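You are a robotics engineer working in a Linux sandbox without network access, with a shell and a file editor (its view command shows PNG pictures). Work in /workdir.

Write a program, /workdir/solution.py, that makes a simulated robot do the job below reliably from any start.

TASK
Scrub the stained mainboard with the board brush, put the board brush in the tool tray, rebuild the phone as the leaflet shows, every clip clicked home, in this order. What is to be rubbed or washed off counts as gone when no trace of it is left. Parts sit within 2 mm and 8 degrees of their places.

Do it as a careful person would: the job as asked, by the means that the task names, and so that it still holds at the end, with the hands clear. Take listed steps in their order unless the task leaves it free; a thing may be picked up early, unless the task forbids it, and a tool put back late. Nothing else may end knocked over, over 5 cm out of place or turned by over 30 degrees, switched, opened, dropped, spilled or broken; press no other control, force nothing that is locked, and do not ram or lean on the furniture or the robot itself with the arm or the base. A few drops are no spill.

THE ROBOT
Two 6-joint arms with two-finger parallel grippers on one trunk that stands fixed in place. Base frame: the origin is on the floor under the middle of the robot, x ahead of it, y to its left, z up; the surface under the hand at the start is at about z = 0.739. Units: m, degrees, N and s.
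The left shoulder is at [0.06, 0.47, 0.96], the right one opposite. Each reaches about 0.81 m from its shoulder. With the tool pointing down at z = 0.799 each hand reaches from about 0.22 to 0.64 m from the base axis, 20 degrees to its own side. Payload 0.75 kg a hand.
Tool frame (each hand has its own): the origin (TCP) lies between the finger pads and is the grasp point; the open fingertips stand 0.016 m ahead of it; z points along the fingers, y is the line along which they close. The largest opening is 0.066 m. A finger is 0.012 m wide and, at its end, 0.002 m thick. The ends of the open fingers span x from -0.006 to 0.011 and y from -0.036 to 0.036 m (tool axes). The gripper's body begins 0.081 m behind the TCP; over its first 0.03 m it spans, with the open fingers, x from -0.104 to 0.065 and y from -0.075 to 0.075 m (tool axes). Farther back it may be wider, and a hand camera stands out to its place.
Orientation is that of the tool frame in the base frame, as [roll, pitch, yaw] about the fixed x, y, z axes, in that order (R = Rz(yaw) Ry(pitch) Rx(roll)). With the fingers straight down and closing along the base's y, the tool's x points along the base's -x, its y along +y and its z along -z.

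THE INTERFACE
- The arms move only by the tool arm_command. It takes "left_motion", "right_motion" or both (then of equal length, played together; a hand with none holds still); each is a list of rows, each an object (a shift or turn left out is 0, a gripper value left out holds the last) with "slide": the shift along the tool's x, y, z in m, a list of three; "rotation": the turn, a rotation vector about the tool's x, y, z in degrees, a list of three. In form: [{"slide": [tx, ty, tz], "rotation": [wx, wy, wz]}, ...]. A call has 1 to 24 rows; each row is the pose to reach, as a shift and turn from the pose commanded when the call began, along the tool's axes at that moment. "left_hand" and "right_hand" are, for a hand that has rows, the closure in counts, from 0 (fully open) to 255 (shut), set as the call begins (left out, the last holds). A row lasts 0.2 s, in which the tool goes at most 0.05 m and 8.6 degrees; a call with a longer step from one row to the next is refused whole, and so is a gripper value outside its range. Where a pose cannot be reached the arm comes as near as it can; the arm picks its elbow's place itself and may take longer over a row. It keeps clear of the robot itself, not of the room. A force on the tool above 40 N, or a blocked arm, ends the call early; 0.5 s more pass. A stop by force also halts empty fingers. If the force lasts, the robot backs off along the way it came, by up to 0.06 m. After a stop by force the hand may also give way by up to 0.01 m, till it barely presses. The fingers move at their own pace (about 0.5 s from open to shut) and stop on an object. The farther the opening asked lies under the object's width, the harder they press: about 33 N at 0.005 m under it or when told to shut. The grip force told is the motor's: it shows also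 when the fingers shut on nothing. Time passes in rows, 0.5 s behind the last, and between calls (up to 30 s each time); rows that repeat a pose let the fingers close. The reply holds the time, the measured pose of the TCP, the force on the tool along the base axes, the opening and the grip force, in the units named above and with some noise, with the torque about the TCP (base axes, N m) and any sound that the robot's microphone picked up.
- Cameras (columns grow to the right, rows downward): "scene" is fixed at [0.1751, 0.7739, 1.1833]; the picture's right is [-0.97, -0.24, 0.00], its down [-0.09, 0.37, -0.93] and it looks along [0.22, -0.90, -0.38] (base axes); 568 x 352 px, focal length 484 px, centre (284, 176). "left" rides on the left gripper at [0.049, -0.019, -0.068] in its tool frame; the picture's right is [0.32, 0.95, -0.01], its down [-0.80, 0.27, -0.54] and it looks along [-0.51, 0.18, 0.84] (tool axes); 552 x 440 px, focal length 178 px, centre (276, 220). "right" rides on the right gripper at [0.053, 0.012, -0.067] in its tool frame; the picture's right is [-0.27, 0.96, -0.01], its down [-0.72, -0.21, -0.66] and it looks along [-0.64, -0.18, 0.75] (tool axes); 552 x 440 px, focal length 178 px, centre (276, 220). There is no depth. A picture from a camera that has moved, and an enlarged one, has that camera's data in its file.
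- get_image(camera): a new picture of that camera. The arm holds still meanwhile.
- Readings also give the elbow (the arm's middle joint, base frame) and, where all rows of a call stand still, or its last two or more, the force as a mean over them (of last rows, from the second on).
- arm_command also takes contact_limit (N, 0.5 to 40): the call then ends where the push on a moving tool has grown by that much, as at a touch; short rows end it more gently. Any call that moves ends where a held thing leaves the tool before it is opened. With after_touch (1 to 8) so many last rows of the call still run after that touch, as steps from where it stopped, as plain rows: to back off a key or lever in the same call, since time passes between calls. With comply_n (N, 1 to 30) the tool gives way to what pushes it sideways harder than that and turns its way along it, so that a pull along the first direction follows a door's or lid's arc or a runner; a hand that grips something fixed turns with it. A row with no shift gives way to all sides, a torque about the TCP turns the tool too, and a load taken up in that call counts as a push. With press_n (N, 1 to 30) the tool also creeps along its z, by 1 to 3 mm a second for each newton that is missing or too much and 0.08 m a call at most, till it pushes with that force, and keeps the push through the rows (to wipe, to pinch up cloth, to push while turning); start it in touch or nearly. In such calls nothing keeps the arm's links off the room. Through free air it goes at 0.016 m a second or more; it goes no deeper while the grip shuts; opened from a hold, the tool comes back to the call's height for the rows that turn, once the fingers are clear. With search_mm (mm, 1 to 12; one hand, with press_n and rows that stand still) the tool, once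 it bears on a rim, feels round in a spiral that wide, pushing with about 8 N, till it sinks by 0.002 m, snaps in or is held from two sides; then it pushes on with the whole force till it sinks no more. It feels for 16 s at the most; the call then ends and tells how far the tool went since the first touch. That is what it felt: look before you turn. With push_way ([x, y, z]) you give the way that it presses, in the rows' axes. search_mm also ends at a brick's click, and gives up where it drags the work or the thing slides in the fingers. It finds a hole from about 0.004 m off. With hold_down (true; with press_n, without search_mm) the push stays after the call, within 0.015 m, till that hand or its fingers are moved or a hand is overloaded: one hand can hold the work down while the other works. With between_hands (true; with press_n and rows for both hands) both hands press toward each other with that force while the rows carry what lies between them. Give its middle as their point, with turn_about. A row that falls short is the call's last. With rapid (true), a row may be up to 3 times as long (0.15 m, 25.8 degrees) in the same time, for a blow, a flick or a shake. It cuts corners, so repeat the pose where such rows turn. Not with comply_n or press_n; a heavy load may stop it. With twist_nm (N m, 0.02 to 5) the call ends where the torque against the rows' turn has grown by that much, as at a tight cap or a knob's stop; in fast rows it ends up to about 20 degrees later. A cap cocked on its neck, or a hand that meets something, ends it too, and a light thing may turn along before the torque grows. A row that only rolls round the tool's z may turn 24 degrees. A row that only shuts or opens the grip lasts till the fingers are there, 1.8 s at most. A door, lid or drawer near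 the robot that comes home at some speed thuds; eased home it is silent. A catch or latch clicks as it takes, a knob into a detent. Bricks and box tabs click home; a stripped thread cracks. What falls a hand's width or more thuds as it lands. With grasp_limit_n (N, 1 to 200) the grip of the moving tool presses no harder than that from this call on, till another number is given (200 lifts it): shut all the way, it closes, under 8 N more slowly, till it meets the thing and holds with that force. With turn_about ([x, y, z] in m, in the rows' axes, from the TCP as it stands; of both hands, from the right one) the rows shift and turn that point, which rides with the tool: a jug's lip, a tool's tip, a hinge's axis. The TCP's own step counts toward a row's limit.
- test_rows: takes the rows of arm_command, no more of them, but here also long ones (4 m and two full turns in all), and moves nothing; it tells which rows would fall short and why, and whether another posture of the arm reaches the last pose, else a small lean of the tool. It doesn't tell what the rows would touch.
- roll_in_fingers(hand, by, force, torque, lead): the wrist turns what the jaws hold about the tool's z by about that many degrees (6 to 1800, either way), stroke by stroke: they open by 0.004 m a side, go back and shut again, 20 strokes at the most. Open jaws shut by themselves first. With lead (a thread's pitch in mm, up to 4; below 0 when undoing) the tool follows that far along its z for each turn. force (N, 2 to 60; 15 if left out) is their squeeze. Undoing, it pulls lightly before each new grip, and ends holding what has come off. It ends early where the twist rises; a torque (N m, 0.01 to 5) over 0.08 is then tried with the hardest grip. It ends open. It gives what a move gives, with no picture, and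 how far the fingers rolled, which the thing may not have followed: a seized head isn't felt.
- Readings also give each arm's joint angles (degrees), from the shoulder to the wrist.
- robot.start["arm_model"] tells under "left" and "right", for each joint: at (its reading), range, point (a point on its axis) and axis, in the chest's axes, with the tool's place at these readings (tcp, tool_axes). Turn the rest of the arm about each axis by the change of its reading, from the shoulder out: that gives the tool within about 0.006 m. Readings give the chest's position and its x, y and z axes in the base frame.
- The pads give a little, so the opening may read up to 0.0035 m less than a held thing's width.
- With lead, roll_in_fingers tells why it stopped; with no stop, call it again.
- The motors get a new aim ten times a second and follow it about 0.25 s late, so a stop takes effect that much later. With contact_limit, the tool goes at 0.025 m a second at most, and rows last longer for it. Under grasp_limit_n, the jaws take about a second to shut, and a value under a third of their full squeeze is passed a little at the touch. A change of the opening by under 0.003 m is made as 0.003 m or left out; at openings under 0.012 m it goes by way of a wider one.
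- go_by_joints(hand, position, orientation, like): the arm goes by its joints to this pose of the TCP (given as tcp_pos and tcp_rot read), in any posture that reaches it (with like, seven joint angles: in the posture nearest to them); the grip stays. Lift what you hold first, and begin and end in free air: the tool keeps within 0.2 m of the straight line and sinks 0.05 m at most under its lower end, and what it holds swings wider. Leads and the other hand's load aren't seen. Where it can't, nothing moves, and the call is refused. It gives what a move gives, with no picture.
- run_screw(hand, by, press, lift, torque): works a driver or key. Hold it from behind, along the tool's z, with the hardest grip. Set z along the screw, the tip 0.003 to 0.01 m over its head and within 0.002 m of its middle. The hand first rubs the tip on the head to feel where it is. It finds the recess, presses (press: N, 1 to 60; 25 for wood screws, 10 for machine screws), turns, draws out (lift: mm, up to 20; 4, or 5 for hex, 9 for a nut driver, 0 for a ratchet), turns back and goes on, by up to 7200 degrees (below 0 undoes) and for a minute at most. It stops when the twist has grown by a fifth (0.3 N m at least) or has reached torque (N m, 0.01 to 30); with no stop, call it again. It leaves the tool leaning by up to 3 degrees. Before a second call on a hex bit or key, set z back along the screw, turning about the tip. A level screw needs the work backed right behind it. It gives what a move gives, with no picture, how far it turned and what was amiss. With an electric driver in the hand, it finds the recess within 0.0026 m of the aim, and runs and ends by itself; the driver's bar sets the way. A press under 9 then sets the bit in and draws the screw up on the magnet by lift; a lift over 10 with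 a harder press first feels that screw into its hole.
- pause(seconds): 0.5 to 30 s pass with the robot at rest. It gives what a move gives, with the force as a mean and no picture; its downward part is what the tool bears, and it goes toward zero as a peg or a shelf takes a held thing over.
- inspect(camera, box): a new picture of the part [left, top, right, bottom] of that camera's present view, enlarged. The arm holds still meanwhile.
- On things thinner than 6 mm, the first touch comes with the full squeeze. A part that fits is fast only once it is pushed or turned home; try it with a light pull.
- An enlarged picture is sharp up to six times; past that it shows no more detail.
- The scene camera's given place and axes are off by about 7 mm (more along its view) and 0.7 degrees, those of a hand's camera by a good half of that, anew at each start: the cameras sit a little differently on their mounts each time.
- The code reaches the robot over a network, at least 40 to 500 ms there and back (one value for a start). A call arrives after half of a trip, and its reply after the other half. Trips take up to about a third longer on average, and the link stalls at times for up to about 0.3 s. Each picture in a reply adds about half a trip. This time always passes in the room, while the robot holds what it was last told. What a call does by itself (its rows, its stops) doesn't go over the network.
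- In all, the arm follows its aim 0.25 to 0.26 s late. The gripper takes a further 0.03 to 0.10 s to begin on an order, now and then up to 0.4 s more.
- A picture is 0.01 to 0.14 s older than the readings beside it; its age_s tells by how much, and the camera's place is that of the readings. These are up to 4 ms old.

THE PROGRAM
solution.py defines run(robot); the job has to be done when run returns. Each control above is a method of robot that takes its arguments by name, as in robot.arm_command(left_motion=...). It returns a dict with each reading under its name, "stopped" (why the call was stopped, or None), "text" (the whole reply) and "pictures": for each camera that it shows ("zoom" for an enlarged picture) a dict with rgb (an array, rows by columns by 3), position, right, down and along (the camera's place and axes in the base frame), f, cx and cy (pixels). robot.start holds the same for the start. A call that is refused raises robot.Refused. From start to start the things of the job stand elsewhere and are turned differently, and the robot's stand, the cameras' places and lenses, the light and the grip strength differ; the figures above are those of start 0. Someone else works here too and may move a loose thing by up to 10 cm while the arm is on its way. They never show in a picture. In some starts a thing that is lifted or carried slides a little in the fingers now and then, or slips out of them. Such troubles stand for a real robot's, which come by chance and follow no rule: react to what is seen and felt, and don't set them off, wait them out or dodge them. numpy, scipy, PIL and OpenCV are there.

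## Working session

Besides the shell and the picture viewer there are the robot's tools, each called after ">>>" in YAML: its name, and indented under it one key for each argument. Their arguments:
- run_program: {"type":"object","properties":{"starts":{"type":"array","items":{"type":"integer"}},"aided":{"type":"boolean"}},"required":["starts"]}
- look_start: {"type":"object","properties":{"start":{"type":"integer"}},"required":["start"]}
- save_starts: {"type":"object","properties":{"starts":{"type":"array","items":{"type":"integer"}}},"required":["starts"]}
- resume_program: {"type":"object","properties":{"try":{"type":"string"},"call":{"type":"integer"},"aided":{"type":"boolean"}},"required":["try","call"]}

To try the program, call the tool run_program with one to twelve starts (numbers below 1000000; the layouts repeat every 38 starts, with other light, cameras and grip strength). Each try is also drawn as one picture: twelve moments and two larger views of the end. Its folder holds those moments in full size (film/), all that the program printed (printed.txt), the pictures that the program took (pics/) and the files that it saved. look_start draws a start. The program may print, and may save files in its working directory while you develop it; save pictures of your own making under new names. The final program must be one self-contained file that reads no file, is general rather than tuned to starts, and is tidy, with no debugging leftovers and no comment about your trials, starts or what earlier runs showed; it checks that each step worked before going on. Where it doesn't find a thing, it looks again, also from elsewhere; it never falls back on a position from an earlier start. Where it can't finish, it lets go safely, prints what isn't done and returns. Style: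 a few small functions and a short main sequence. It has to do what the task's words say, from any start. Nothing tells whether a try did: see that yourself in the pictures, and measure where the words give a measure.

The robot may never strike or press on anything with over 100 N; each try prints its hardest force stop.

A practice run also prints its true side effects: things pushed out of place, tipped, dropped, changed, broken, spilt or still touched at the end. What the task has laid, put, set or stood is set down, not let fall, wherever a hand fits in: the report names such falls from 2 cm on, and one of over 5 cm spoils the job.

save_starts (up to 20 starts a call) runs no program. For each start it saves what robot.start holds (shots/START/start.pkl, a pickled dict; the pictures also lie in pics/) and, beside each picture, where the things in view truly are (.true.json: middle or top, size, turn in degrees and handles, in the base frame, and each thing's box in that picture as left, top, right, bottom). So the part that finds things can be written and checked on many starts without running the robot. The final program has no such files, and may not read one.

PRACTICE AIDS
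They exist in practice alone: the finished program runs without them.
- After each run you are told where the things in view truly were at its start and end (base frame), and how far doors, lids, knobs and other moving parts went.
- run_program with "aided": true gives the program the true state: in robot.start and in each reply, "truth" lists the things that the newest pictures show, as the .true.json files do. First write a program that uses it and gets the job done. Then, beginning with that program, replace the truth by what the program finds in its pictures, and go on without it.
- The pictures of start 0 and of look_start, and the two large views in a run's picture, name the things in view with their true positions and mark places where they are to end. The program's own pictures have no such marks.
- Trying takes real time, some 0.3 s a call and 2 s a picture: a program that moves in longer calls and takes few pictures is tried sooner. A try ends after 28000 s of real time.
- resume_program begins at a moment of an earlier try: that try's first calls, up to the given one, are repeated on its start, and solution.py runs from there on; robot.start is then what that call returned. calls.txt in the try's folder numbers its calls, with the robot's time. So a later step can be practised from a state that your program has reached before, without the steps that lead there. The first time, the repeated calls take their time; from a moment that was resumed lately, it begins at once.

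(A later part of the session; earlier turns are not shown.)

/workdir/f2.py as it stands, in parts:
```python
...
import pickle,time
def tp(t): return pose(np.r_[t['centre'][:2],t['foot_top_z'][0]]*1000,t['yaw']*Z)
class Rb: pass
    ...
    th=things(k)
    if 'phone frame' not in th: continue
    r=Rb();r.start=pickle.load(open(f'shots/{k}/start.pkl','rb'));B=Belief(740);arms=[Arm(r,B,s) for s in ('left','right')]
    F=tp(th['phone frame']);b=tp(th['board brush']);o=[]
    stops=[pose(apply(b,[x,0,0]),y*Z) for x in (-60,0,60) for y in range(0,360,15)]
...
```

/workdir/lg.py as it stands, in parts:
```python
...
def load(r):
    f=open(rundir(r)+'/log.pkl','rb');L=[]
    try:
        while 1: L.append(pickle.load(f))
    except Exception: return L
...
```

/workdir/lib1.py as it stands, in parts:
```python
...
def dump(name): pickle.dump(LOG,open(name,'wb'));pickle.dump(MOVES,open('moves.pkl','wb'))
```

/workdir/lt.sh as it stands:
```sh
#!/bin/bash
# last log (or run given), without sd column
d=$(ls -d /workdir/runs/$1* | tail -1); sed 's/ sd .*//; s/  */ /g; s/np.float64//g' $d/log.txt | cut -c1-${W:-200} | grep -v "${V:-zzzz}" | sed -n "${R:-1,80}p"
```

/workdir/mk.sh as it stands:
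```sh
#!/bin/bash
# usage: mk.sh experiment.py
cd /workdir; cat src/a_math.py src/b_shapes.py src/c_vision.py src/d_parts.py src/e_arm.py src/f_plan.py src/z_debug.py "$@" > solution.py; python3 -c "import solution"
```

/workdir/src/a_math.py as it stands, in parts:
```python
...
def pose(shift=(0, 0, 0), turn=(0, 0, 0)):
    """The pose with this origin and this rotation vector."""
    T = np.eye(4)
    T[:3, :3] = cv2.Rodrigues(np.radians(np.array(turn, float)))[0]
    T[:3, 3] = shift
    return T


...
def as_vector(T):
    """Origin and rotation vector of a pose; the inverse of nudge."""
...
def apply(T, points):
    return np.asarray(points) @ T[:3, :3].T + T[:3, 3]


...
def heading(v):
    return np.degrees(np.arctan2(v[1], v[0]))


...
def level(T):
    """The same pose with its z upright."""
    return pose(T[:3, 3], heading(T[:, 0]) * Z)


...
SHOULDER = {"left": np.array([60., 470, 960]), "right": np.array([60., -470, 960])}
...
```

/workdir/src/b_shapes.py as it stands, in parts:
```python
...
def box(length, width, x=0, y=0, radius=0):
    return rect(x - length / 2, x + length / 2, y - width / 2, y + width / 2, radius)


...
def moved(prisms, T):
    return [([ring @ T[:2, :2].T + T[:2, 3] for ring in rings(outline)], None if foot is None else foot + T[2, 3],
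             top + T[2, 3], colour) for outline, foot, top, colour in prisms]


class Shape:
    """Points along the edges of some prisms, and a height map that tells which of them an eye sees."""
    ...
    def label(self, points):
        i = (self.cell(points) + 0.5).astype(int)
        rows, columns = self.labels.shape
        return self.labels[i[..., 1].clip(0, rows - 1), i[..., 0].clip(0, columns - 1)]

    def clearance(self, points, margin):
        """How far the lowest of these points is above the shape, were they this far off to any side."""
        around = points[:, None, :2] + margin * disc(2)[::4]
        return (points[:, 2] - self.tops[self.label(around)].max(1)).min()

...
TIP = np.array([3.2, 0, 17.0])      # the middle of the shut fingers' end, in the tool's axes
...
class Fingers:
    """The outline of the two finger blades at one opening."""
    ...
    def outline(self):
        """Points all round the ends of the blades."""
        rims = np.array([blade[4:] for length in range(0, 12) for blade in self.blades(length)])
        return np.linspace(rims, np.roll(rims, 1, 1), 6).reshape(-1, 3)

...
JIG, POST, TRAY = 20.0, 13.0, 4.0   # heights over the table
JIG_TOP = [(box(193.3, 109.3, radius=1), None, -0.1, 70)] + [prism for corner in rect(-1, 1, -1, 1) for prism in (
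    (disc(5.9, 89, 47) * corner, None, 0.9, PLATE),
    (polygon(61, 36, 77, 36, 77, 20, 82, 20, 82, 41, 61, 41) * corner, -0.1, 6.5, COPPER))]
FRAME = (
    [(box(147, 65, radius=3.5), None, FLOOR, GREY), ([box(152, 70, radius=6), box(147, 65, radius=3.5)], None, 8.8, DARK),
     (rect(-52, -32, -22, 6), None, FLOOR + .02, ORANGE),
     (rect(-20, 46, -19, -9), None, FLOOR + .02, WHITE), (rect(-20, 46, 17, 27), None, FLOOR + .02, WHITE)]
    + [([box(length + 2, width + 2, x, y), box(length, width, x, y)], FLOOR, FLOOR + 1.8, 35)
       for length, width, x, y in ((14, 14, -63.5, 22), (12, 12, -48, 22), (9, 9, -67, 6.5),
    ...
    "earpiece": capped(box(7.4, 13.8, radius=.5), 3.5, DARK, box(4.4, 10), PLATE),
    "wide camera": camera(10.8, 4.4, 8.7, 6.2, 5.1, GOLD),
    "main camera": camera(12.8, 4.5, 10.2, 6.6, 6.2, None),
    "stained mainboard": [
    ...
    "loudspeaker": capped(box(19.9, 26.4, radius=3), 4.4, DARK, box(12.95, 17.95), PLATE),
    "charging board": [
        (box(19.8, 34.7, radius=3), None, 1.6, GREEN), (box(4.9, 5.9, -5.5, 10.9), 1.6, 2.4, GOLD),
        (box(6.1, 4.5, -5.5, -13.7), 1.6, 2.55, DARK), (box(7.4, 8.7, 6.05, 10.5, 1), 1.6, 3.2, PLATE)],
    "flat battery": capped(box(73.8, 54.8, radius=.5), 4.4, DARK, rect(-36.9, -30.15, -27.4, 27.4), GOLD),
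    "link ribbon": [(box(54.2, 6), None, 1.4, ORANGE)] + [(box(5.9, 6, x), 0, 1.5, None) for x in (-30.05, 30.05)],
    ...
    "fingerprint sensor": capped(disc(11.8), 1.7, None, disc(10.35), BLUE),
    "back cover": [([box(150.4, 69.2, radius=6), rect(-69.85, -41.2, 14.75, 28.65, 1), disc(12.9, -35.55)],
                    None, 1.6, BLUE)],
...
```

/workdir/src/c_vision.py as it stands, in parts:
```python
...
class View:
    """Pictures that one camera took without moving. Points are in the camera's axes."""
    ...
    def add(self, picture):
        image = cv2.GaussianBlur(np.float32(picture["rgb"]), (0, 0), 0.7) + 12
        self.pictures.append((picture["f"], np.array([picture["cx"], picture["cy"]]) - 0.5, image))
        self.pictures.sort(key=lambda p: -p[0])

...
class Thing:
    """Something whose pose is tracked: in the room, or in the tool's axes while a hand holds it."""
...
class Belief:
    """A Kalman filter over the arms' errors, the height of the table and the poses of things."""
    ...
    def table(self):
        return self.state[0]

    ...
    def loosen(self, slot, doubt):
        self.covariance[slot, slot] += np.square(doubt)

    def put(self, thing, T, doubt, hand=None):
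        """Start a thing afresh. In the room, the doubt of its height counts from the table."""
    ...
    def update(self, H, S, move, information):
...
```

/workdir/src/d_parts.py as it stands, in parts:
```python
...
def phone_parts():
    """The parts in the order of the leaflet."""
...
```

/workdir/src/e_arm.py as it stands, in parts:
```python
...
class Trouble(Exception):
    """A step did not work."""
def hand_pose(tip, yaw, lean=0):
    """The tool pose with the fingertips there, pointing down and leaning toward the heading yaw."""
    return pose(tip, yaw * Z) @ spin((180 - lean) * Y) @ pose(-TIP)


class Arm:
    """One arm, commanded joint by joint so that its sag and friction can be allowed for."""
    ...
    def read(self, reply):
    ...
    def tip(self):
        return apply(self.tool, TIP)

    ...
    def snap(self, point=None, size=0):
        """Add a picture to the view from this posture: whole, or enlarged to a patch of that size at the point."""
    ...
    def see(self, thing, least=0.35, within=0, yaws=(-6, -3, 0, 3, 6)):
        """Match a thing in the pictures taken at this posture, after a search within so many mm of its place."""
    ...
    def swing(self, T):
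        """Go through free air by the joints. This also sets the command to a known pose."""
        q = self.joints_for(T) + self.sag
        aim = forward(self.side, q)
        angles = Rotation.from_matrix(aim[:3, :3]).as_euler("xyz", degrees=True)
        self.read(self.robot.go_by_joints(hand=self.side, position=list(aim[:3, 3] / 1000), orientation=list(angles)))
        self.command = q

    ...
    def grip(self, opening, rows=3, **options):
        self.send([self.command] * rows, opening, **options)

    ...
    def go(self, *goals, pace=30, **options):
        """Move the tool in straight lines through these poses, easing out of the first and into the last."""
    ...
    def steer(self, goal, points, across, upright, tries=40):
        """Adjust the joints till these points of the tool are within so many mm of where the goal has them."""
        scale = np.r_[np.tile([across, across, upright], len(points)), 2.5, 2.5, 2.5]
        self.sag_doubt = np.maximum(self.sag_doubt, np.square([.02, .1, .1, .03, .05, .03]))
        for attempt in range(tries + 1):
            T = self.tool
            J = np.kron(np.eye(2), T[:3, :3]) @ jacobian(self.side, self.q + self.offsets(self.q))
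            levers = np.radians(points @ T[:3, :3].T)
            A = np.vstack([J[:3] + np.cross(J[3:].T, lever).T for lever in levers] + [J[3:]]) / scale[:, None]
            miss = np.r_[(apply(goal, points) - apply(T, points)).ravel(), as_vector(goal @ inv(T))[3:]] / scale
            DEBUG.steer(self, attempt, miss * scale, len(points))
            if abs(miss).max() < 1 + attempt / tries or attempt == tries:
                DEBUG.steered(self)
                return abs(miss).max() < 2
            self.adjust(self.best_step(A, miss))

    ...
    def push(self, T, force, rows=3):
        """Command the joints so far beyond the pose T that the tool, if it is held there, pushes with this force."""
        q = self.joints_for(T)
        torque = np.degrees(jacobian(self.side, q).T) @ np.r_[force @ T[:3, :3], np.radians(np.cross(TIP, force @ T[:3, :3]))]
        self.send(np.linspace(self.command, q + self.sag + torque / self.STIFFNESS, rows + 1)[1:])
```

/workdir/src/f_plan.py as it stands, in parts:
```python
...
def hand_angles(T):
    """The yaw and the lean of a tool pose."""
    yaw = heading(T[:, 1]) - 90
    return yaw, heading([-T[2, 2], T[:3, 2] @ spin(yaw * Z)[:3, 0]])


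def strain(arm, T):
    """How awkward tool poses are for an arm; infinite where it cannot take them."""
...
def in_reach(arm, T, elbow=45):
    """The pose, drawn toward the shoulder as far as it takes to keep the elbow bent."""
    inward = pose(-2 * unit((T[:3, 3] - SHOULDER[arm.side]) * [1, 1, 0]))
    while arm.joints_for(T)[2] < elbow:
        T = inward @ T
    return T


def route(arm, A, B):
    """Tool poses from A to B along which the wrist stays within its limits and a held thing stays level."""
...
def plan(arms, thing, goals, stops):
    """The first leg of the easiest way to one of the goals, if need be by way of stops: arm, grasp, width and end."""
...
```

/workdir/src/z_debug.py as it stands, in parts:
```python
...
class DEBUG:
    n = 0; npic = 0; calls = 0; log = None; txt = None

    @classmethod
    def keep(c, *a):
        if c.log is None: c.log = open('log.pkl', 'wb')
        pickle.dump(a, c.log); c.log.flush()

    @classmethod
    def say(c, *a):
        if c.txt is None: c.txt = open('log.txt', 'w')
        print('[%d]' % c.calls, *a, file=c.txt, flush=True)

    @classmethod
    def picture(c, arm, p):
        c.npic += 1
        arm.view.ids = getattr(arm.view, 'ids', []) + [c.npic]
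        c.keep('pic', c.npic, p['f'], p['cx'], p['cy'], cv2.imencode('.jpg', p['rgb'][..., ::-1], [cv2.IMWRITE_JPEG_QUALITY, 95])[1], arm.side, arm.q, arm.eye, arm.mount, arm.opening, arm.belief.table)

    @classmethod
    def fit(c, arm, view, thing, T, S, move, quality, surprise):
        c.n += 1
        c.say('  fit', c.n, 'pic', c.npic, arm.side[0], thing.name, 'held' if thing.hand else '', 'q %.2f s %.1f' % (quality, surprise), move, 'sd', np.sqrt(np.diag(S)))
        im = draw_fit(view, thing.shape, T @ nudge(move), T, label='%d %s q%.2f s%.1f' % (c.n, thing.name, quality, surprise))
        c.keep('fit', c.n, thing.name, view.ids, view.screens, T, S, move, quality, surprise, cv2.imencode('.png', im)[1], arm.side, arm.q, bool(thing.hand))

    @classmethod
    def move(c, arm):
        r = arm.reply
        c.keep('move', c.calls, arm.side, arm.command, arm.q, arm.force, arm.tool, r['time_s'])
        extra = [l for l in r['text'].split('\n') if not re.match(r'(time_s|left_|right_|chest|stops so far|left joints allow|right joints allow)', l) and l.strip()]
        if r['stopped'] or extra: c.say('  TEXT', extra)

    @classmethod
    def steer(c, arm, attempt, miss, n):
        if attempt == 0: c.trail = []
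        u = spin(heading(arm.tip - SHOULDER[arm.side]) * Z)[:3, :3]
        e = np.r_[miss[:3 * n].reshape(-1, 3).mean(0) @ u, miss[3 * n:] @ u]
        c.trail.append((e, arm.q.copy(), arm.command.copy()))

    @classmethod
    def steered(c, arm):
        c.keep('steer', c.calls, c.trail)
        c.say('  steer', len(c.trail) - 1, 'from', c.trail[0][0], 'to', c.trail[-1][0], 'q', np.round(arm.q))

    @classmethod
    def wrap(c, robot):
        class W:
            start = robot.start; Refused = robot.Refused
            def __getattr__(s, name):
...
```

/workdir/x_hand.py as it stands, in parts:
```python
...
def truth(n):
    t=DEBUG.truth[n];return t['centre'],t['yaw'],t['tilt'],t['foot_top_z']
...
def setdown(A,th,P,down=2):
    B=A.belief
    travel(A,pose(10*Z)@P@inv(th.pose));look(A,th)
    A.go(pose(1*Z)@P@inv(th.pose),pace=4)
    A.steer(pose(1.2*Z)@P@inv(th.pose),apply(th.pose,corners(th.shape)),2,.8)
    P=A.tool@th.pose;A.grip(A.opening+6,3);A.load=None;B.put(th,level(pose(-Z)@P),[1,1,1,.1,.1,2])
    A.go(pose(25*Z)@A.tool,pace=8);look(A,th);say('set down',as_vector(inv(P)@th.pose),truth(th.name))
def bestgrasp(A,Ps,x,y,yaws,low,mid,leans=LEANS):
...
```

View /workdir/v/a.png

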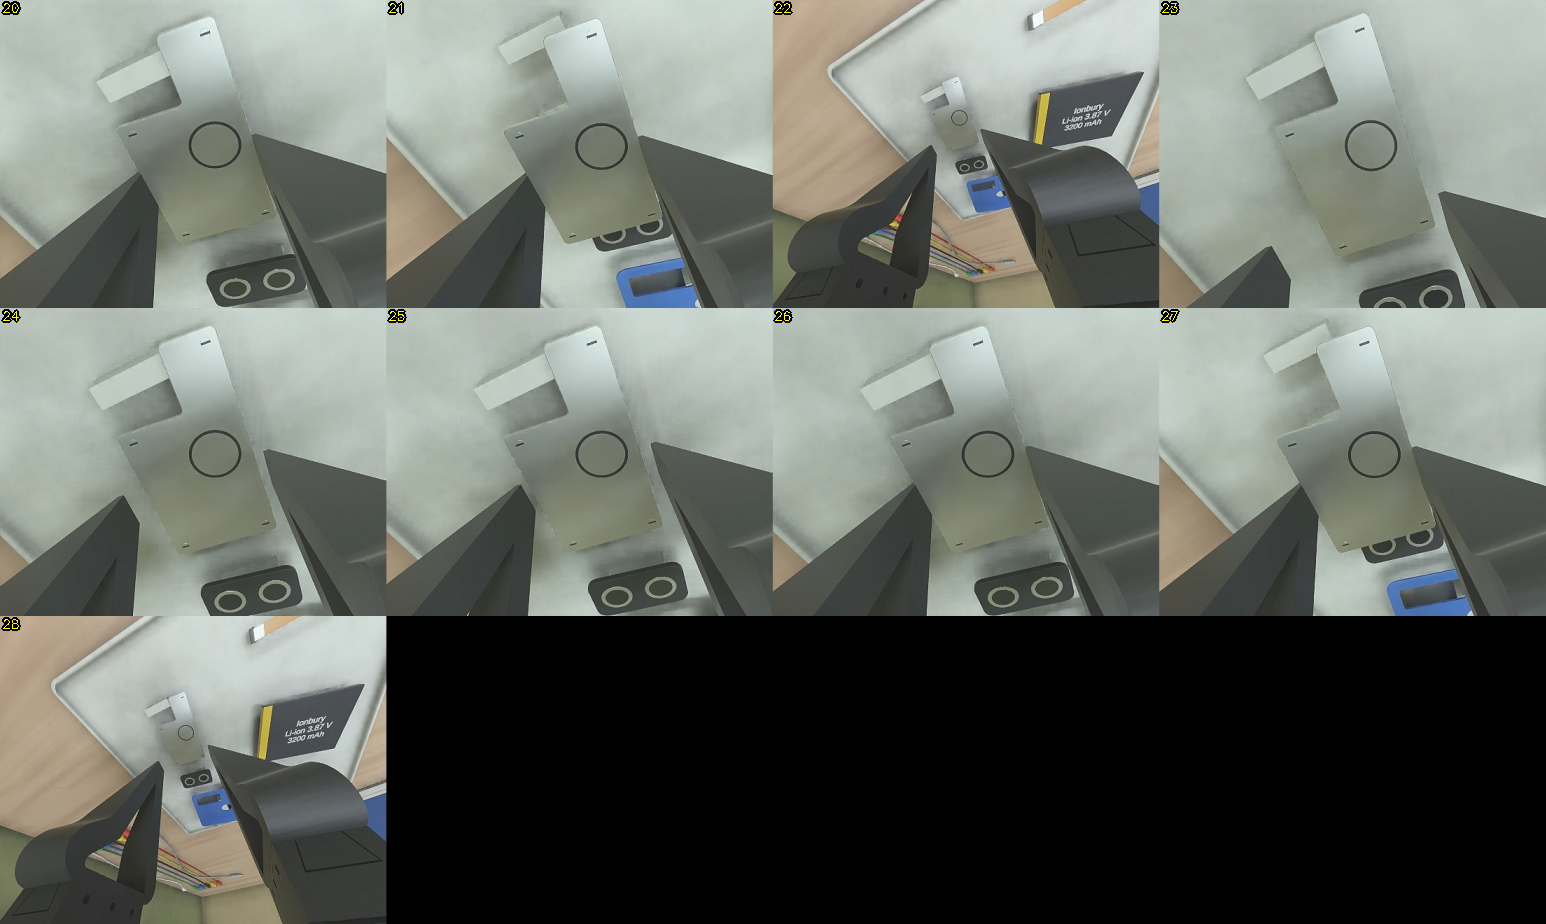

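```bash
cd /workdir && cat > src/g_hand.py <<'E'


# ---------------------------------------------------------------- handling

CARRY = 46      # how high over the table the fingertips travel


def raised(T, height):
    return pose(height * Z) @ T


def aloft(arm, T, height=CARRY):
    return raised(T, max(0, arm.belief.table + height - apply(T, TIP)[2]))


def travel(arm, T, **options):
    """Bring the tool to a pose over the things on the table."""
    start, end = aloft(arm, arm.tool), aloft(arm, T)
    path = route(arm, start, end)
    if path:
        return arm.go(start, *path, T, **options)
    if arm.load:
        raise Trouble(f"the wrist cannot turn the {arm.load.name} that far")
    arm.go(in_reach(arm, aloft(arm, start, 130)))
    arm.swing(in_reach(arm, aloft(arm, end, 130)))
    arm.go(end, T, **options)


def viewpoint(arm, T, point, side, height=CARRY):
    """A tool pose turned like T, from which the camera sees the point past the fingers, so many degrees to one side."""
    T = aloft(arm, T, height)
    eye, ray = (T @ arm.mount)[:3, 3], T[:3, :3] @ np.tan(np.radians([-12, side, 45]))
    return in_reach(arm, pose(point - eye - ray * (point - eye)[2] / ray[2]) @ T, 30)


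def look(arm, thing, **options):
    T = arm.tool @ thing.pose if thing.hand else thing.pose
    arm.snap(apply(T, thing.shape.face * Z), 2 * thing.shape.radius + 16 + 2 * options.get("within", 0))
    return arm.see(thing, **options)


def examine(arm, things, T, height=CARRY):
    """Measure where things are from two sides, with the hand turned as in T."""
    for side, within in ((-20, 12), (20, 5)):
        travel(arm, viewpoint(arm, T, apply(T, TIP), side, height), opening=66)
        for thing in things:
            if not look(arm, thing, within=within):
                raise Trouble(f"the {thing.name} is not where it was")


def pick(arm, thing, G, width, touch=False):
    """Pinch a thing with the tool at G in its axes, and lift it."""
    pads = TIP + np.c_[box(10, width), np.zeros(4)]
    arm.go(aloft(arm, thing.pose @ G), raised(thing.pose @ G, 10), opening=width + 9)
    look(arm, thing)
    arm.steer(raised(level(thing.pose) @ G, 8), pads, 0.8, 2)
    arm.go(level(thing.pose) @ G, pace=4)
    if touch:
        arm.push(level(thing.pose) @ G, -11 * Z)
        arm.push(arm.tool, -2 * Z)
    else:
        arm.steer(level(thing.pose) @ G, pads, 0.7, 0.5)
    look(arm, thing)
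    held = inv(arm.tool) @ thing.pose
    DEBUG.say("before", as_vector(G @ held), arm.force)
    arm.grip(0, 6, grasp_limit_n=15)
    DEBUG.say("opening", arm.opening, width)
    if not -3 < arm.opening - width < 2:
        raise Trouble(f"the fingers missed the {thing.name}")
    arm.belief.put(thing, held, [.7, .7, .25, 1, 1, 2], arm)
    arm.load = thing
    look(arm, thing)
    arm.go(raised(arm.tool, 20), pace=6)
    arm.belief.loosen(thing.slot, [.2, .2, .1, 2, 2, 1])
    look(arm, thing)
    DEBUG.say("held", as_vector(G @ thing.pose), arm.opening)


def let_go(arm, T, doubt):
    """Open the fingers a little, expect their load at T, and draw them up."""
    thing, arm.load = arm.load, None
    arm.grip(arm.opening + 6)
    arm.belief.put(thing, T, doubt)
    arm.go(raised(arm.tool, 15), pace=6)


def set_down(arm, T):
    """Lay the load on the table."""
    thing = arm.load
    travel(arm, raised(T @ inv(thing.pose), 10))
    look(arm, thing)
    arm.go(raised(T @ inv(thing.pose), -1), pace=3)
    arm.push(T @ inv(thing.pose), -6 * Z)
    DEBUG.say("set down", as_vector(inv(T) @ arm.tool @ thing.pose), arm.force)
    rest = level(arm.tool @ thing.pose)
    let_go(arm, raised(rest, T[2, 3] - rest[2, 3]), [1, 1, .3, .1, .1, 2])


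def lay_in(arm, phone, seat):
    """Hold the load just over its seat in the phone and let it drop in."""
    part = arm.load

    def over(gap):
        T = seat @ inv(part.pose)
        points = np.vstack([apply(T, Fingers(arm.opening + wider).outline()) for wider in (0, 3, 6)]
                           + [apply(seat, part.shape.points * [1, 1, 0])])
        return phone.pose @ raised(T, gap + max(1, -phone.shape.clearance(points, 1.5)))

    def check():
        arm.snap(apply(phone.pose @ seat, [0, 0, 0]), 120)
        arm.belief.loosen(part.slot, [.05, .05, .05, .3, .3, .2])
        look(arm, part)
        arm.see(phone)

    travel(arm, over(20))
    for side in (-20, 20):
        travel(arm, viewpoint(arm, over(20), apply(over(0), TIP), side))
        arm.snap(apply(over(0), TIP), 100)
        look(arm, phone, within=12)
    arm.go(over(15), over(5))
    check()
    for _ in range(4):
        corners = apply(part.pose, part.shape.corners())
        arm.steer(over(1.3), corners, 0.2, 0.7)
        check()
        miss = apply(arm.tool, corners) - apply(over(1.3), corners)
        DEBUG.say("hover", as_vector(inv(phone.pose @ seat) @ arm.tool @ part.pose), arm.force)
        if abs(miss[:, :2]).max() < 0.35:
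            break
    let_go(arm, phone.pose @ raised(seat, 1), [.7, .7, 1.5, 3, 3, 2])


def touches(point):
    """Tool poses that bring a corner of the shut fingers to a point."""
    return np.array([hand_pose(point, yaw, lean) @ pose([-5.8 * np.sign(lean), 0, 0.2])
                     for yaw in range(0, 360, 15) for lean in (-30, -20, -12, 12, 16, 20, 25, 30, 35, 40, 45, 50)])


def press_pose(arms, phone, point):
    options = touches(point)
    cost = np.array([strain(arm, phone.pose @ options) + 0.5 * k for k, arm in enumerate(arms)])
    for a, k in zip(*np.unravel_index(np.argsort(cost, None), cost.shape)):
        if np.isfinite(cost[a, k]) and phone.shape.clearance(apply(options[k], Fingers(0.5).outline()), 1.5) > 0.3:
            return arms[a], options[k]
    raise Trouble("no fingertip gets there")


def press(arm, phone, T):
    travel(arm, raised(phone.pose @ T, 12), opening=0)
    arm.snap(apply(phone.pose @ T, TIP), 110)
    arm.see(phone)
    arm.go(raised(phone.pose @ T, 5), pace=4)
    arm.steer(raised(phone.pose @ T, 4), [TIP], 0.5, 1)
    out = []
    for force in (3, 10, 16, 22, 28, 34, 10):
        before = arm.clicks
        arm.push(phone.pose @ T, -force * Z)
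        out.append((force, apply(inv(phone.pose), arm.tip) - apply(T, TIP), round(arm.force[2]), "CLICK" * (arm.clicks - before)))
    DEBUG.say("press", np.round(apply(T, TIP), 1), np.round(hand_angles(T)), out[1][1], out[-2][1], *["%d:%.1f/%d%s" % (f, p[2], r, c) for f, p, r, c in out])
    arm.push(phone.pose @ T, 0 * Z)
    arm.go(raised(arm.tool, 12), pace=5)
    arm.belief.loosen(phone.slot, [.5, .5, 0, 0, 0, .4])
E
python3 - <<'E'
p='/workdir/src/e_arm.py';s=open(p).read()
s=s.replace("levers = np.radians(points @ T[:3, :3].T)","levers = np.radians(np.dot(points, T[:3, :3].T))")
open(p,'w').write(s)
p='/workdir/src/z_debug.py';s=open(p).read()
s+='''
    @classmethod
    def checkpoint(c, state, label):
        import copyreg
        class P(pickle.Pickler):
            def persistent_id(s, o): return 'robot' if type(o).__name__ == 'W' else None
            def reducer_override(s, o):
                if isinstance(o, Shape): return (eval, ('__import__("builtins").SOL("Shape")',)) and (_call, ('Shape', o.prisms))
                return NotImplemented
        def enc(o, seen):
            if type(o).__name__ == 'W': return ('robot',)
            if isinstance(o, Shape): return ('shape', o.prisms)
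            if isinstance(o, View): return ('view',)
            if isinstance(o, (list, tuple)): return ('list' if isinstance(o, list) else 'tuple', [enc(x, seen) for x in o])
            if isinstance(o, dict): return ('dict', [(enc(k, seen), enc(x, seen)) for k, x in o.items() if k not in ('pictures', 'truth')])
            if type(o).__name__ in globals() and hasattr(o, '__dict__'):
                if id(o) in seen: return ('ref', id(o))
                seen.add(id(o)); return ('obj', id(o), type(o).__name__, enc(o.__dict__, seen))
            return ('val', o)
        pickle.dump((enc(state, set()), c.calls, c.n, c.npic, c.truth), open('ck%d.pkl' % c.calls, 'wb'))
        c.say('CHECKPOINT', label)

    @classmethod
    def restore(c, robot, path):
        objs = {}
        def dec(e):
            k = e[0]
            if k == 'robot': return robot
            if k == 'shape': return Shape(e[1])
            if k == 'view': return View()
            if k in ('list', 'tuple'): return (list if k == 'list' else tuple)([dec(x) for x in e[1]])
            if k == 'dict': return {dec(a): dec(b) for a, b in e[1]}
            if k == 'ref': return objs[e[1]]
            if k == 'obj':
                o = objs[e[1]] = object.__new__(globals()[e[2]]); o.__dict__.update(dec(e[3])); return o
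            return e[1]
        e, c.calls, c.n, c.npic, c.truth = pickle.load(open(path, 'rb'))
        return dec(e)
'''
a=s.index("        import copyreg");b=s.index("        def enc(o, seen)")
s=s[:a]+s[b:]
open(p,'w').write(s)
E
cat > x_common.py <<'E'

say=DEBUG.say
def tpose(n):
    t=DEBUG.truth[n];return pose(np.r_[t['centre'][:2],t['foot_top_z'][0]]*1000,t['yaw']*Z)
def radial(A,p): return heading(p-SHOULDER[A.side])
def viewpose(A,p,yaw,lean,dist): return in_reach(A,hand_pose(p,radial(A,p)+yaw,lean)@pose([-8,0,-dist]))
def park(A):
    if getattr(A,'parked',0): return
    if A.tip[2]<860: A.go(aloft(A,A.tool),in_reach(A,aloft(A,A.tool,130)))
    A.swing(hand_pose([330,400 if A.side=='left' else -400,930],0));A.parked=1
def use(A,arms):
    for O in arms:
        if O is not A: park(O)
    A.parked=0
def calib_fingers(A,p):
    A.go(viewpose(A,p,0,0,70))
    for o in (66,128*66/255,31*66/255):
        A.grip(o);A.fingers.shape=Fingers(round(o/66*255)*66/255-.1)
        for y in ((-1,1) if o>30 else (0,)): A.snap(apply(A.tool,TIP+[0,y*o/2,-5]),45)
        A.see(A.fingers)
def calib_frame(A,F):
    c=F.pose[:3,3]
    for yaw,lean,d in ((0,10,130),(-70,0,90),(60,15,70),(0,35,70),(0,-10,60)):
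        A.go(viewpose(A,c,yaw,lean,d),opening=66)
        for x in(-45,45): A.snap(apply(F.pose,[x,0,0]),110)
        A.see(F,.55,within=40)
def setup(robot,sides='lr'):
    B=Belief(741)
    L=Arm(robot,B,'left');R=Arm(robot,B,'right')
    F=Thing('phone frame',Shape(JIG_TOP+FRAME));T=tpose('phone frame');B.state[0]=T[2,3]-JIG;B.covariance[0,0]=1
    B.put(F,T,[.5,.5,0,.02,.02,.5])
    for A,O,n in((R,L,'flat battery'),(L,R,'charging board')):
        if A.side[0] not in sides: continue
        use(A,[L,R]);A.swing(viewpose(A,tpose(n)[:3,3]+[60,0,0],0,10,200));A.snap()
        calib_fingers(A,np.array([330,150 if A is L else -150,B.table]));calib_frame(A,F)
        say('cal',B.state[A.slot],B.table,as_vector(F.pose))
    return B,[L,R],F
def rel(n):
    t=DEBUG.truth[n];return np.round(as_vector(inv(tpose('phone frame'))@tpose(n))[[0,1,2,5]],1),'tilt',t['tilt'],'h',round(1000*(t['foot_top_z'][1]-t['foot_top_z'][0]))
E
cat > x6.py <<'E'

RESUME=None
def install(B,arms,F,p):
    b=tpose('board brush');stops=[pose(np.r_[apply(b,[x,y,0])[:2],B.table],yaw*Z) for x in (-60,0,60) for y in (45*np.sign(b[0,1]),) for yaw in range(0,360,15)][:0]
    T=tpose(p.name);perched=p.name not in('main camera','wide camera')
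    if perched: T[2,3]=B.table+(16 if p.name=='back cover' else POST)
    B.put(p,T,[1.5,1.5,.2 if perched else 1,.1,.1,1.5])
    A,G,w,k=plan(arms,p,[F.pose@s for s in p.seats],stops);use(A,arms)
    examine(A,[p],p.pose@G);pick(A,p,G,w);seat=p.seats[k]
    lay_in(A,F,seat)
    for bt in p.buttons:
        top=p.shape.tops[p.shape.label(np.array(bt,float))]
        A,T=press_pose([A]+[a for a in arms if a is not A],F,apply(seat,[*bt,top]));use(A,arms)
        if bt is p.buttons[0]:
            examine(A,[F,p],F.pose@T,60);say('laid',as_vector(inv(F.pose@seat)@p.pose),*rel(p.name))
        press(A,F,T)
    B.put(p,F.pose@seat,[.7,.7,1.5,2,2,2]);examine(A,[F,p],F.pose@T,60);say('PRESSED',p.name,k,as_vector(inv(F.pose@seat)@p.pose),*rel(p.name),'t',A.reply['time_s'],time.process_time())
    F.shape=Shape(F.shape.prisms+moved(p.shape.prisms,seat))
def run(robot):
    robot=DEBUG.wrap(robot)
    if RESUME: B,arms,F,i0=DEBUG.restore(robot,RESUME)
    else: B,arms,F=setup(robot);i0=0;F.shape=Shape(FRAME)
    for i,p in list(enumerate(phone_parts()))[i0:]:
        DEBUG.checkpoint((B,arms,F,i),p.name)
        try: install(B,arms,F,p)
        except (Trouble,KeyError) as e:
            say('TROUBLE',p.name,e)
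            for A in arms:
                if not A.parked: A.load=None;A.grip(A.opening+6);A.go(raised(A.tool,30),pace=6);A.swing(in_reach(A,raised(A.tool,60)))
E
sed -i 's#src/f_plan.py#src/f_plan.py src/g_hand.py#' mk.sh; ./mk.sh x_common.py x6.py
```

```text
(no output)
```

>>> run_program:
  starts: [36,35]
  aided: true

```text
start 36: the program ran to its end; ended at 994 s after 1015 calls; force stops 0; side effects: none; picture: runs/029_start36/film.png
truly, at the start (base frame, m): board brush middle [0.294, 0.141, 0.752], turned -71.0 degrees; stained mainboard middle [0.403, 0.383, 0.759], turned -81.0 degrees; tool tray top [0.35, -0.09, 0.748], turned -78.0 degrees; charging board middle [0.458, 0.316, 0.759], turned -66.0 degrees; flat battery middle [0.532, -0.136, 0.759], turned 81.0 degrees; wide camera middle [0.373, 0.448, 0.757], turned 52.0 degrees; loudspeaker middle [0.395, 0.308, 0.759], turned -56.0 degrees; link ribbon middle [0.453, -0.137, 0.758], turned 93.0 degrees; board shield middle [0.494, -0.242, 0.758], turned 88.0 degrees; fingerprint sensor middle [0.401, 0.251, 0.758], turned -81.0 degrees; back cover middle [0.614, -0.186, 0.761], turned 83.0 degrees; camera bezel middle [0.551, -0.243, 0.758], turned 85.0 degrees; tool tray middle [0.35, -0.09, 0.755], turned -78.0 degrees; phone frame middle [0.474, 0.069, 0.769], turned -105.0 degrees; phone jig middle [0.474, 0.069, 0.757], turned -105.0 degrees; small parts tray middle [0.456, 0.341, 0.752], turned -81.0 degrees
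truly, at the end (base frame, m): board brush middle [0.294, 0.141, 0.752], turned -71.0 degrees; stained mainboard middle [0.481, 0.098, 0.769], turned -105.0 degrees; tool tray top [0.35, -0.09, 0.748], turned -78.0 degrees; earpiece middle [0.483, 0.137, 0.769], turned -105.0 degrees; coin motor middle [0.5, 0.273, 0.75], turned 107.0 degrees; charging board middle [0.443, 0.013, 0.769], turned -105.0 degrees; flat battery middle [0.532, -0.136, 0.759], turned 81.0 degrees; main camera middle [0.512, 0.125, 0.771], turned 74.0 degrees; wide camera middle [0.507, 0.11, 0.77], turned 73.0 degrees; selfie camera middle [0.498, 0.132, 0.771], turned 75.0 degrees; loudspeaker middle [0.474, 0.004, 0.77], turned 75.0 degrees; link ribbon middle [0.39, 0.096, 0.745], turned 63.0 degrees; board shield middle [0.494, -0.242, 0.758], turned 88.0 degrees; fingerprint sensor middle [0.483, 0.103, 0.772], turned -90.0 degrees; back cover middle [0.614, -0.186, 0.761], turned 83.0 degrees; camera bezel middle [0.551, -0.243, 0.758], turned 85.0 degrees

start 35: the program ran to its end; ended at 1727 s after 1478 calls; force stops 1, the hardest at 40 N; side effects: none; picture: runs/029_start35/film.png
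truly, at the start (base frame, m): board brush middle [0.285, -0.037, 0.74], turned -112.0 degrees; stained mainboard middle [0.471, 0.143, 0.746], turned -100.0 degrees; tool tray top [0.224, -0.307, 0.736], turned -99.0 degrees; earpiece middle [0.561, -0.005, 0.747], turned -100.0 degrees; charging board middle [0.497, 0.065, 0.747], turned 86.0 degrees; flat battery middle [0.386, -0.388, 0.747], turned -96.0 degrees; wide camera middle [0.465, 0.001, 0.739], turned 36.0 degrees; loudspeaker middle [0.434, 0.07, 0.747], turned -116.0 degrees; link ribbon middle [0.305, -0.376, 0.746], turned 84.0 degrees; board shield middle [0.321, -0.494, 0.746], turned 62.0 degrees; fingerprint sensor middle [0.429, 0.016, 0.746], turned 88.0 degrees; back cover middle [0.457, -0.449, 0.749], turned 76.0 degrees; camera bezel middle [0.387, -0.5, 0.746], turned 77.0 degrees; small parts tray middle [0.507, 0.086, 0.739], turned -100.0 degrees; phone frame middle [0.414, -0.167, 0.756], turned -88.0 degrees; phone jig middle [0.414, -0.167, 0.745], turned -88.0 degrees
truly, at the end (base frame, m): board brush middle [0.285, -0.037, 0.74], turned -112.0 degrees; stained mainboard middle [0.473, 0.145, 0.746], turned -100.0 degrees; earpiece middle [0.404, -0.101, 0.757], turned -87.0 degrees; coin motor middle [0.387, -0.102, 0.757], turned 67.0 degrees; charging board middle [0.498, 0.067, 0.747], turned 86.0 degrees; main camera middle [0.434, -0.104, 0.758], turned 91.0 degrees; wide camera middle [0.434, -0.119, 0.758], turned 92.0 degrees; selfie camera middle [0.418, -0.101, 0.758], turned 93.0 degrees; loudspeaker middle [0.435, -0.23, 0.757], turned 92.0 degrees; board shield middle [0.326, -0.495, 0.746], turned 55.0 degrees; fingerprint sensor middle [0.413, -0.132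, 0.756], turned 78.0 degrees; back cover middle [0.414, -0.168, 0.762], turned -88.0 degrees; camera bezel middle [0.435, -0.112, 0.765], turned 92.0 degrees; phone frame middle [0.414, -0.168, 0.756], turned -88.0 degrees; phone jig middle [0.414, -0.167, 0.745], turned -88.0 degrees; small parts tray middle [0.508, 0.088, 0.739], turned -100.0 degrees
```

```bash
cd /workdir; V='fit\|steer\|CHECK' R=1,130 W=190 ./lt.sh
```

```text
[34] cal [ 0.22 0.23 -0.2 -1.59 1.58 -0.44 -0.33 -0.48 -0.22 2.65 2.57 0.27 0.05 1.31 -5.21 0.36 -0.02 0.06] 743.9115619346642 [ 473.86 68.86 763.91 0. 0. -105.42]
[69] cal [-0.58 -0.15 -0.1 1.81 1.15 0.04 -0.04 -0.15 0.04 2.7 0.78 -0. 0.61 1.13 -2.41 -0.3 -0.1 -0.41] 743.9511679601193 [ 473.62 68.85 763.95 0.03 0. -105.23]
[69] plan selfie camera left [-90. 0.] 7.9 [0. 0.01 0. ]
[82] before [ 0.26 -0.54 -0.42 0.37 0.06 -0.02] [ 2.4 -1.5 1.4]
[83] opening 7.2 7.9
[87] held [ 0.16 -0.85 -0.51 -0.17 -0.2 -0.34] 7.2
[109] hover [ 0.01 -0.01 5.45 -0.38 -0.13 0.01] [ 7.5 -6.4 -1.2]
[115] TROUBLE selfie camera the selfie camera is not where it was
[118] plan coin motor left [-120. 0.] 9.8 [0. 0. 0.]
[139] before [-0.1 -0.64 -0.15 -0.18 0.09 0.01] [ 3.7 -1.8 -5.2]
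[140] opening 8.8 9.8
[144] held [ 0.15 0.33 -0.34 0.71 -0.59 -0.03] 8.8
[145] TEXT ['stopped in row 5 (left hand): the held thing left the tool; the commanded pose is now the measured one']
[145] TROUBLE coin motor stopped in row 5 (left hand): the held thing left the tool; the commanded pose is now the measured one
[148] plan earpiece left [90. 0.] 7.4 [0.01 0.01 0. ]
[165] before [-0.29 0.15 0.61 0.03 0.16 -0.22] [ 4.7 -2.7 -4.2]
[166] opening 6.5 7.4
[170] held [-0.09 0.72 0.56 0.45 0.31 0.35] 6.5
[225] hover [-0.4 -0.54 7.39 0.14 -0.1 -0.15] [-0.3 0.4 -0.9]
[243] hover [-0.09 -0.09 7.1 0.78 -0.43 -0.17] [ 1.4 -0.2 -1.6]
[253] laid [ 0.3 0.15 0.28 1.74 -0.22 0.58] [-66.3 -7.4 3. -0. ] tilt 0 h 4
[265] press [-64.1 -3.1 7.9] [60. 12.] [-1.98 -2.13 -0.56] [-2.43 -2.83 -0.97] 3:3.5/3 10:-0.6/6 16:-0.8/13 22:-0.9/16 28:-1.0/20 34:-1.0/23 10:-0.8/8
[275] PRESSED earpiece 0 [ 0.27 -0.35 0.32 0.7 -1.56 0.09] [-66.3 -7.4 3. -0. ] tilt 0 h 4 t 266.6 12.220992897
[275] plan wide camera left [-90. 5.] 10.8 [0.06 0.03 0. ]
[289] before [ 0.08 -0.38 -0.04 -0.14 -0.13 -0.11] [-5.6 -0.7 3. ]
[290] opening 10.1 10.8
[294] held [ 0.13 -0.14 -0.28 3.09 -0.01 0.05] 10.1
[317] hover [-0.01 0.02 3.74 -0.74 0.67 -0.11] [ 9.6 -8. -5.1]
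[327] laid [ 0.14 0.5 1.4 2.27 -1.96 -1.01] [-47.4 22.5 4. 178. ] tilt 0 h 7
[338] TEXT ['heard: snap']
[343] press [-45.1 26.9 10.6] [60. 12.] [-1.08 -1.39 -0.28] [-1.82 -2.17 -0.95] 3:1.5/2 10:-0.3/7CLICK 16:-0.4/11 22:-0.6/17 28:-0.8/21 34:-1.0/24 10:-0.0/7
[353] PRESSED wide camera 2 [-0.19 0.2 0.2 1.22 0.41 -0.8 ] [-48.8 21.4 3. 179. ] tilt 0 h 7 t 344.2 14.316936708
[353] plan main camera left [-90. 5.] 12.8 [0.03 0.03 0. ]
[367] before [ 0.58 -0.6 -0.59 0.03 -0.02 0.08] [-13.3 7.3 6.2]
[368] opening 12.3 12.8
[374] held [ 0.09 -0.21 -0.58 0.82 0.11 0.17] 12.3
[401] hover [ 0.1 -0.06 6.7 -0.92 0.56 0.38] [ 1.7 -0.7 3.7]
[411] laid [-0.07 -0.23 1.18 -0.23 -0.96 0.34] [ -63.3 21.4 4. -179. ] tilt 0 h 7
[422] TEXT ['heard: snap']
[426] press [-60.6 26.9 11. ] [60. 12.] [-1.56 -1.79 0.16] [-1.99 -2.47 -1.17] 3:2.8/4 10:0.2/9 16:-0.8/13CLICK 22:-1.0/18 28:-1.2/22 34:-1.2/25 10:-0.8/9
[432] TROUBLE main camera the main camera is not where it was
[435] plan stained mainboard left [90. 0.] 32.8 [0.01 0.01 0. ]
[450] before [ 0.24 -0.06 -0.25 0.24 -0.35 0.02] [ 1.8 -1. 3.5]
[451] opening 32.0 32.8
[456] held [-0.15 1.26 0.49 -0.95 0.21 -0.06] 32.0
[492] hover [ 0.16 0.03 7.78 -0.23 0.53 -0.05] [ 4.2 -3.1 -6.1]
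[502] laid [-0.09 -0.2 1.47 0.06 0.23 0.13] [-29.1 -0. 3. -0. ] tilt 0 h 4
[522] press [-40.8 -0.1 6. ] [60. 12.] [-0.15 -0.49 1.59] [-1.11 -1.32 1.14] 3:4.2/2 10:1.6/7 16:1.5/12 22:1.4/17 28:1.2/22 34:1.1/26 10:1.4/8
[532] PRESSED stained mainboard 0 [-0.09 -0.24 1.17 0.05 -0.05 0.19] [-29.1 0.5 3. -0. ] tilt 0 h 4 t 517.2 18.725237886
[532] plan loudspeaker left [ 90. -20.] 19.9 [0.32 0.51 0. ]
[551] before [-0.18 -0.54 0.02 -0.06 -0.25 0.26] [-2.7 1.4 -2.9]
[552] opening 19.099999999999998 19.9
[556] held [ 0.11 -0.6 -0.26 -0.53 -1.29 0.09] 19.099999999999998
[601] hover [ 1.2 -0.07 6.41 1.35 -0.86 -0.11] [ 2.8 -3.6 1.6]
[615] hover [0.18 0.29 7.01 0.86 0.32 0.11] [ 8.8 -12.5 -5.7]
[626] laid [ 0.17 0.4 1.61 -0.08 -0.31 -0.26] [ 63.8 17.1 4. 179. ] tilt 0 h 5
[643] TEXT ['heard: snap']
[644] press [65.5 23.3 9.6] [60. 20.] [-0.06 -0.24 0.82] [-2.54 -2.11 -0.49] 3:1.2/2 10:0.8/7 16:0.8/12 22:0.6/16 28:0.4/20 34:-0.5/23CLICK 10:-0.2/9
[654] PRESSED loudspeaker 1 [ 0.21 0.17 0.35 -0.3 -0.18 0.17] [ 62.5 17.8 3. -180. ] tilt 0 h 5 t 637.2 21.542123427
[654] plan charging board left [90. 10.] 19.8 [0.14 0.16 0. ]
[671] before [-0.65 0.05 -0.36 0.61 -0.47 -0.09] [-5.5 2.7 3. ]
[672] opening 19.099999999999998 19.8
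[677] held [-0. 0.86 -0.1 1.05 -0.76 -0. ] 19.099999999999998
[724] hover [-0.2 0.07 7.98 -1.27 0.99 0.11] [ 1.4 -2.3 -0.6]
[734] laid [-0.33 0.21 0.48 -0.01 0.14 -0.59] [ 62.8 -14.2 3. -1. ] tilt 0 h 4
[748] press [ 66.8 -10.5 6. ] [45. 12.] [-0.12 0.15 0.85] [-1.56 -0.85 0.36] 3:1.3/1 10:0.9/8 16:0.5/12 22:0.3/16 28:0.5/19 34:0.4/25 10:0.8/11
[758] PRESSED charging board 0 [0.64 0.44 0.56 0.44 0.12 0.06] [ 63.8 -14. 3. -1. ] tilt 0 h 4 t 736.2 24.064805896
[758] TROUBLE flat battery no arm can carry the flat battery to its place
[761] plan link ribbon right [ 0. -20.] 6 [0.31 0.78 0. ]
[785] before [-0.56 0.37 -0.42 -1.21 -0.27 0.58] [-8.3 -9. 3.7]
[786] opening 5.1000000000000005 6
[791] held [ 0.64 -0.41 -0.41 -1.47 -1.15 -0.84] 5.1000000000000005
[824] hover [-0.27 -0.24 5.87 -0.61 -0.64 0.05] [ 4.1 5.1 -5.3]
[836] laid [0.19 0.15 1.37 1.01 0.24 0.25] [ 26.2 -28.2 8. -0. ] tilt 0 h 1
[852] press [ -0.9 -23.5 8.5] [60. 12.] [-1.01 -1.71 0.15] [-1.85 -2.15 -0.88] 3:1.5/1 10:0.2/8 16:-0.2/12 22:-0.6/18 28:-0.8/21 34:-0.9/26 10:-0.5/10
[873] press [ 60.2 -24.4 8.5] [45. 12.] [-2.82 -1.89 -2.12] [-4.56 -2.8 -2.91] 3:0.3/2 10:-2.1/7 16:-2.5/12 22:-2.8/16 28:-2.8/22 34:-2.9/26 10:-2.5/9
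[892] press [ 29.1 -23.5 8.4] [60. 12.] [-1.76 -2.98 -2.81] [-2.65 -2.57 -3.75] 3:2.5/2 10:-2.8/4 16:-3.2/10 22:-3.4/14 28:-3.5/20 34:-3.8/22 10:-3.5/7
[902] PRESSED link ribbon 0 [-0.78 -1.24 3.46 3.33 -1.3 -0.56] [ -4.3 -88.1 -20. 168. ] tilt 180 h 2 t 887.5 27.100949225
[902] TROUBLE board shield no arm can carry the board shield to its place
[905] plan fingerprint sensor left [45. 0.] 11.8 [0. 0. 0.]
[920] before [-0.32 -0.47 -0.06 -0.09 -0.4 -0.1 ] [ 2.1 -1.8 -4. ]
[921] opening 11.2 11.8
[925] held [ 0.16 0.4 -0.04 -3.28 -0.95 0.06] 11.2
[959] hover [ 0.96 1.54 2.86 0.74 0.42 -0.09] [ 12.7 -10.7 -5.6]
[972] hover [ 0.32 -0.03 2.56 0.58 0.95 -0.1 ] [ 1. -0.7 -5.3]
[982] laid [ 0.65 -0.03 -1.22 -0.3 4.7 0.29] [-35.2 -0.1 7. 15. ] tilt 0 h 1
[999] press [-32.8 4.9 10.2] [60. 12.] [-0.22 -3.75 -1.37] [-0.91 -4.37 -1.95] 3:1.4/1 10:-1.4/7 16:-1.6/10 22:-1.8/17 28:-1.9/21 34:-2.0/26 10:-1.6/9
[1009] PRESSED fingerprint sensor 1 [ 0.88 0.46 -1.36 0.07 4.63 0.59] [-35.2 -0.1 7. 15. ] tilt 0 h 1 t 984.9 29.863238332
[1009] TROUBLE back cover no arm can carry the back cover to its place
[1012] TROUBLE camera bezel no arm can carry the camera bezel to its place
```

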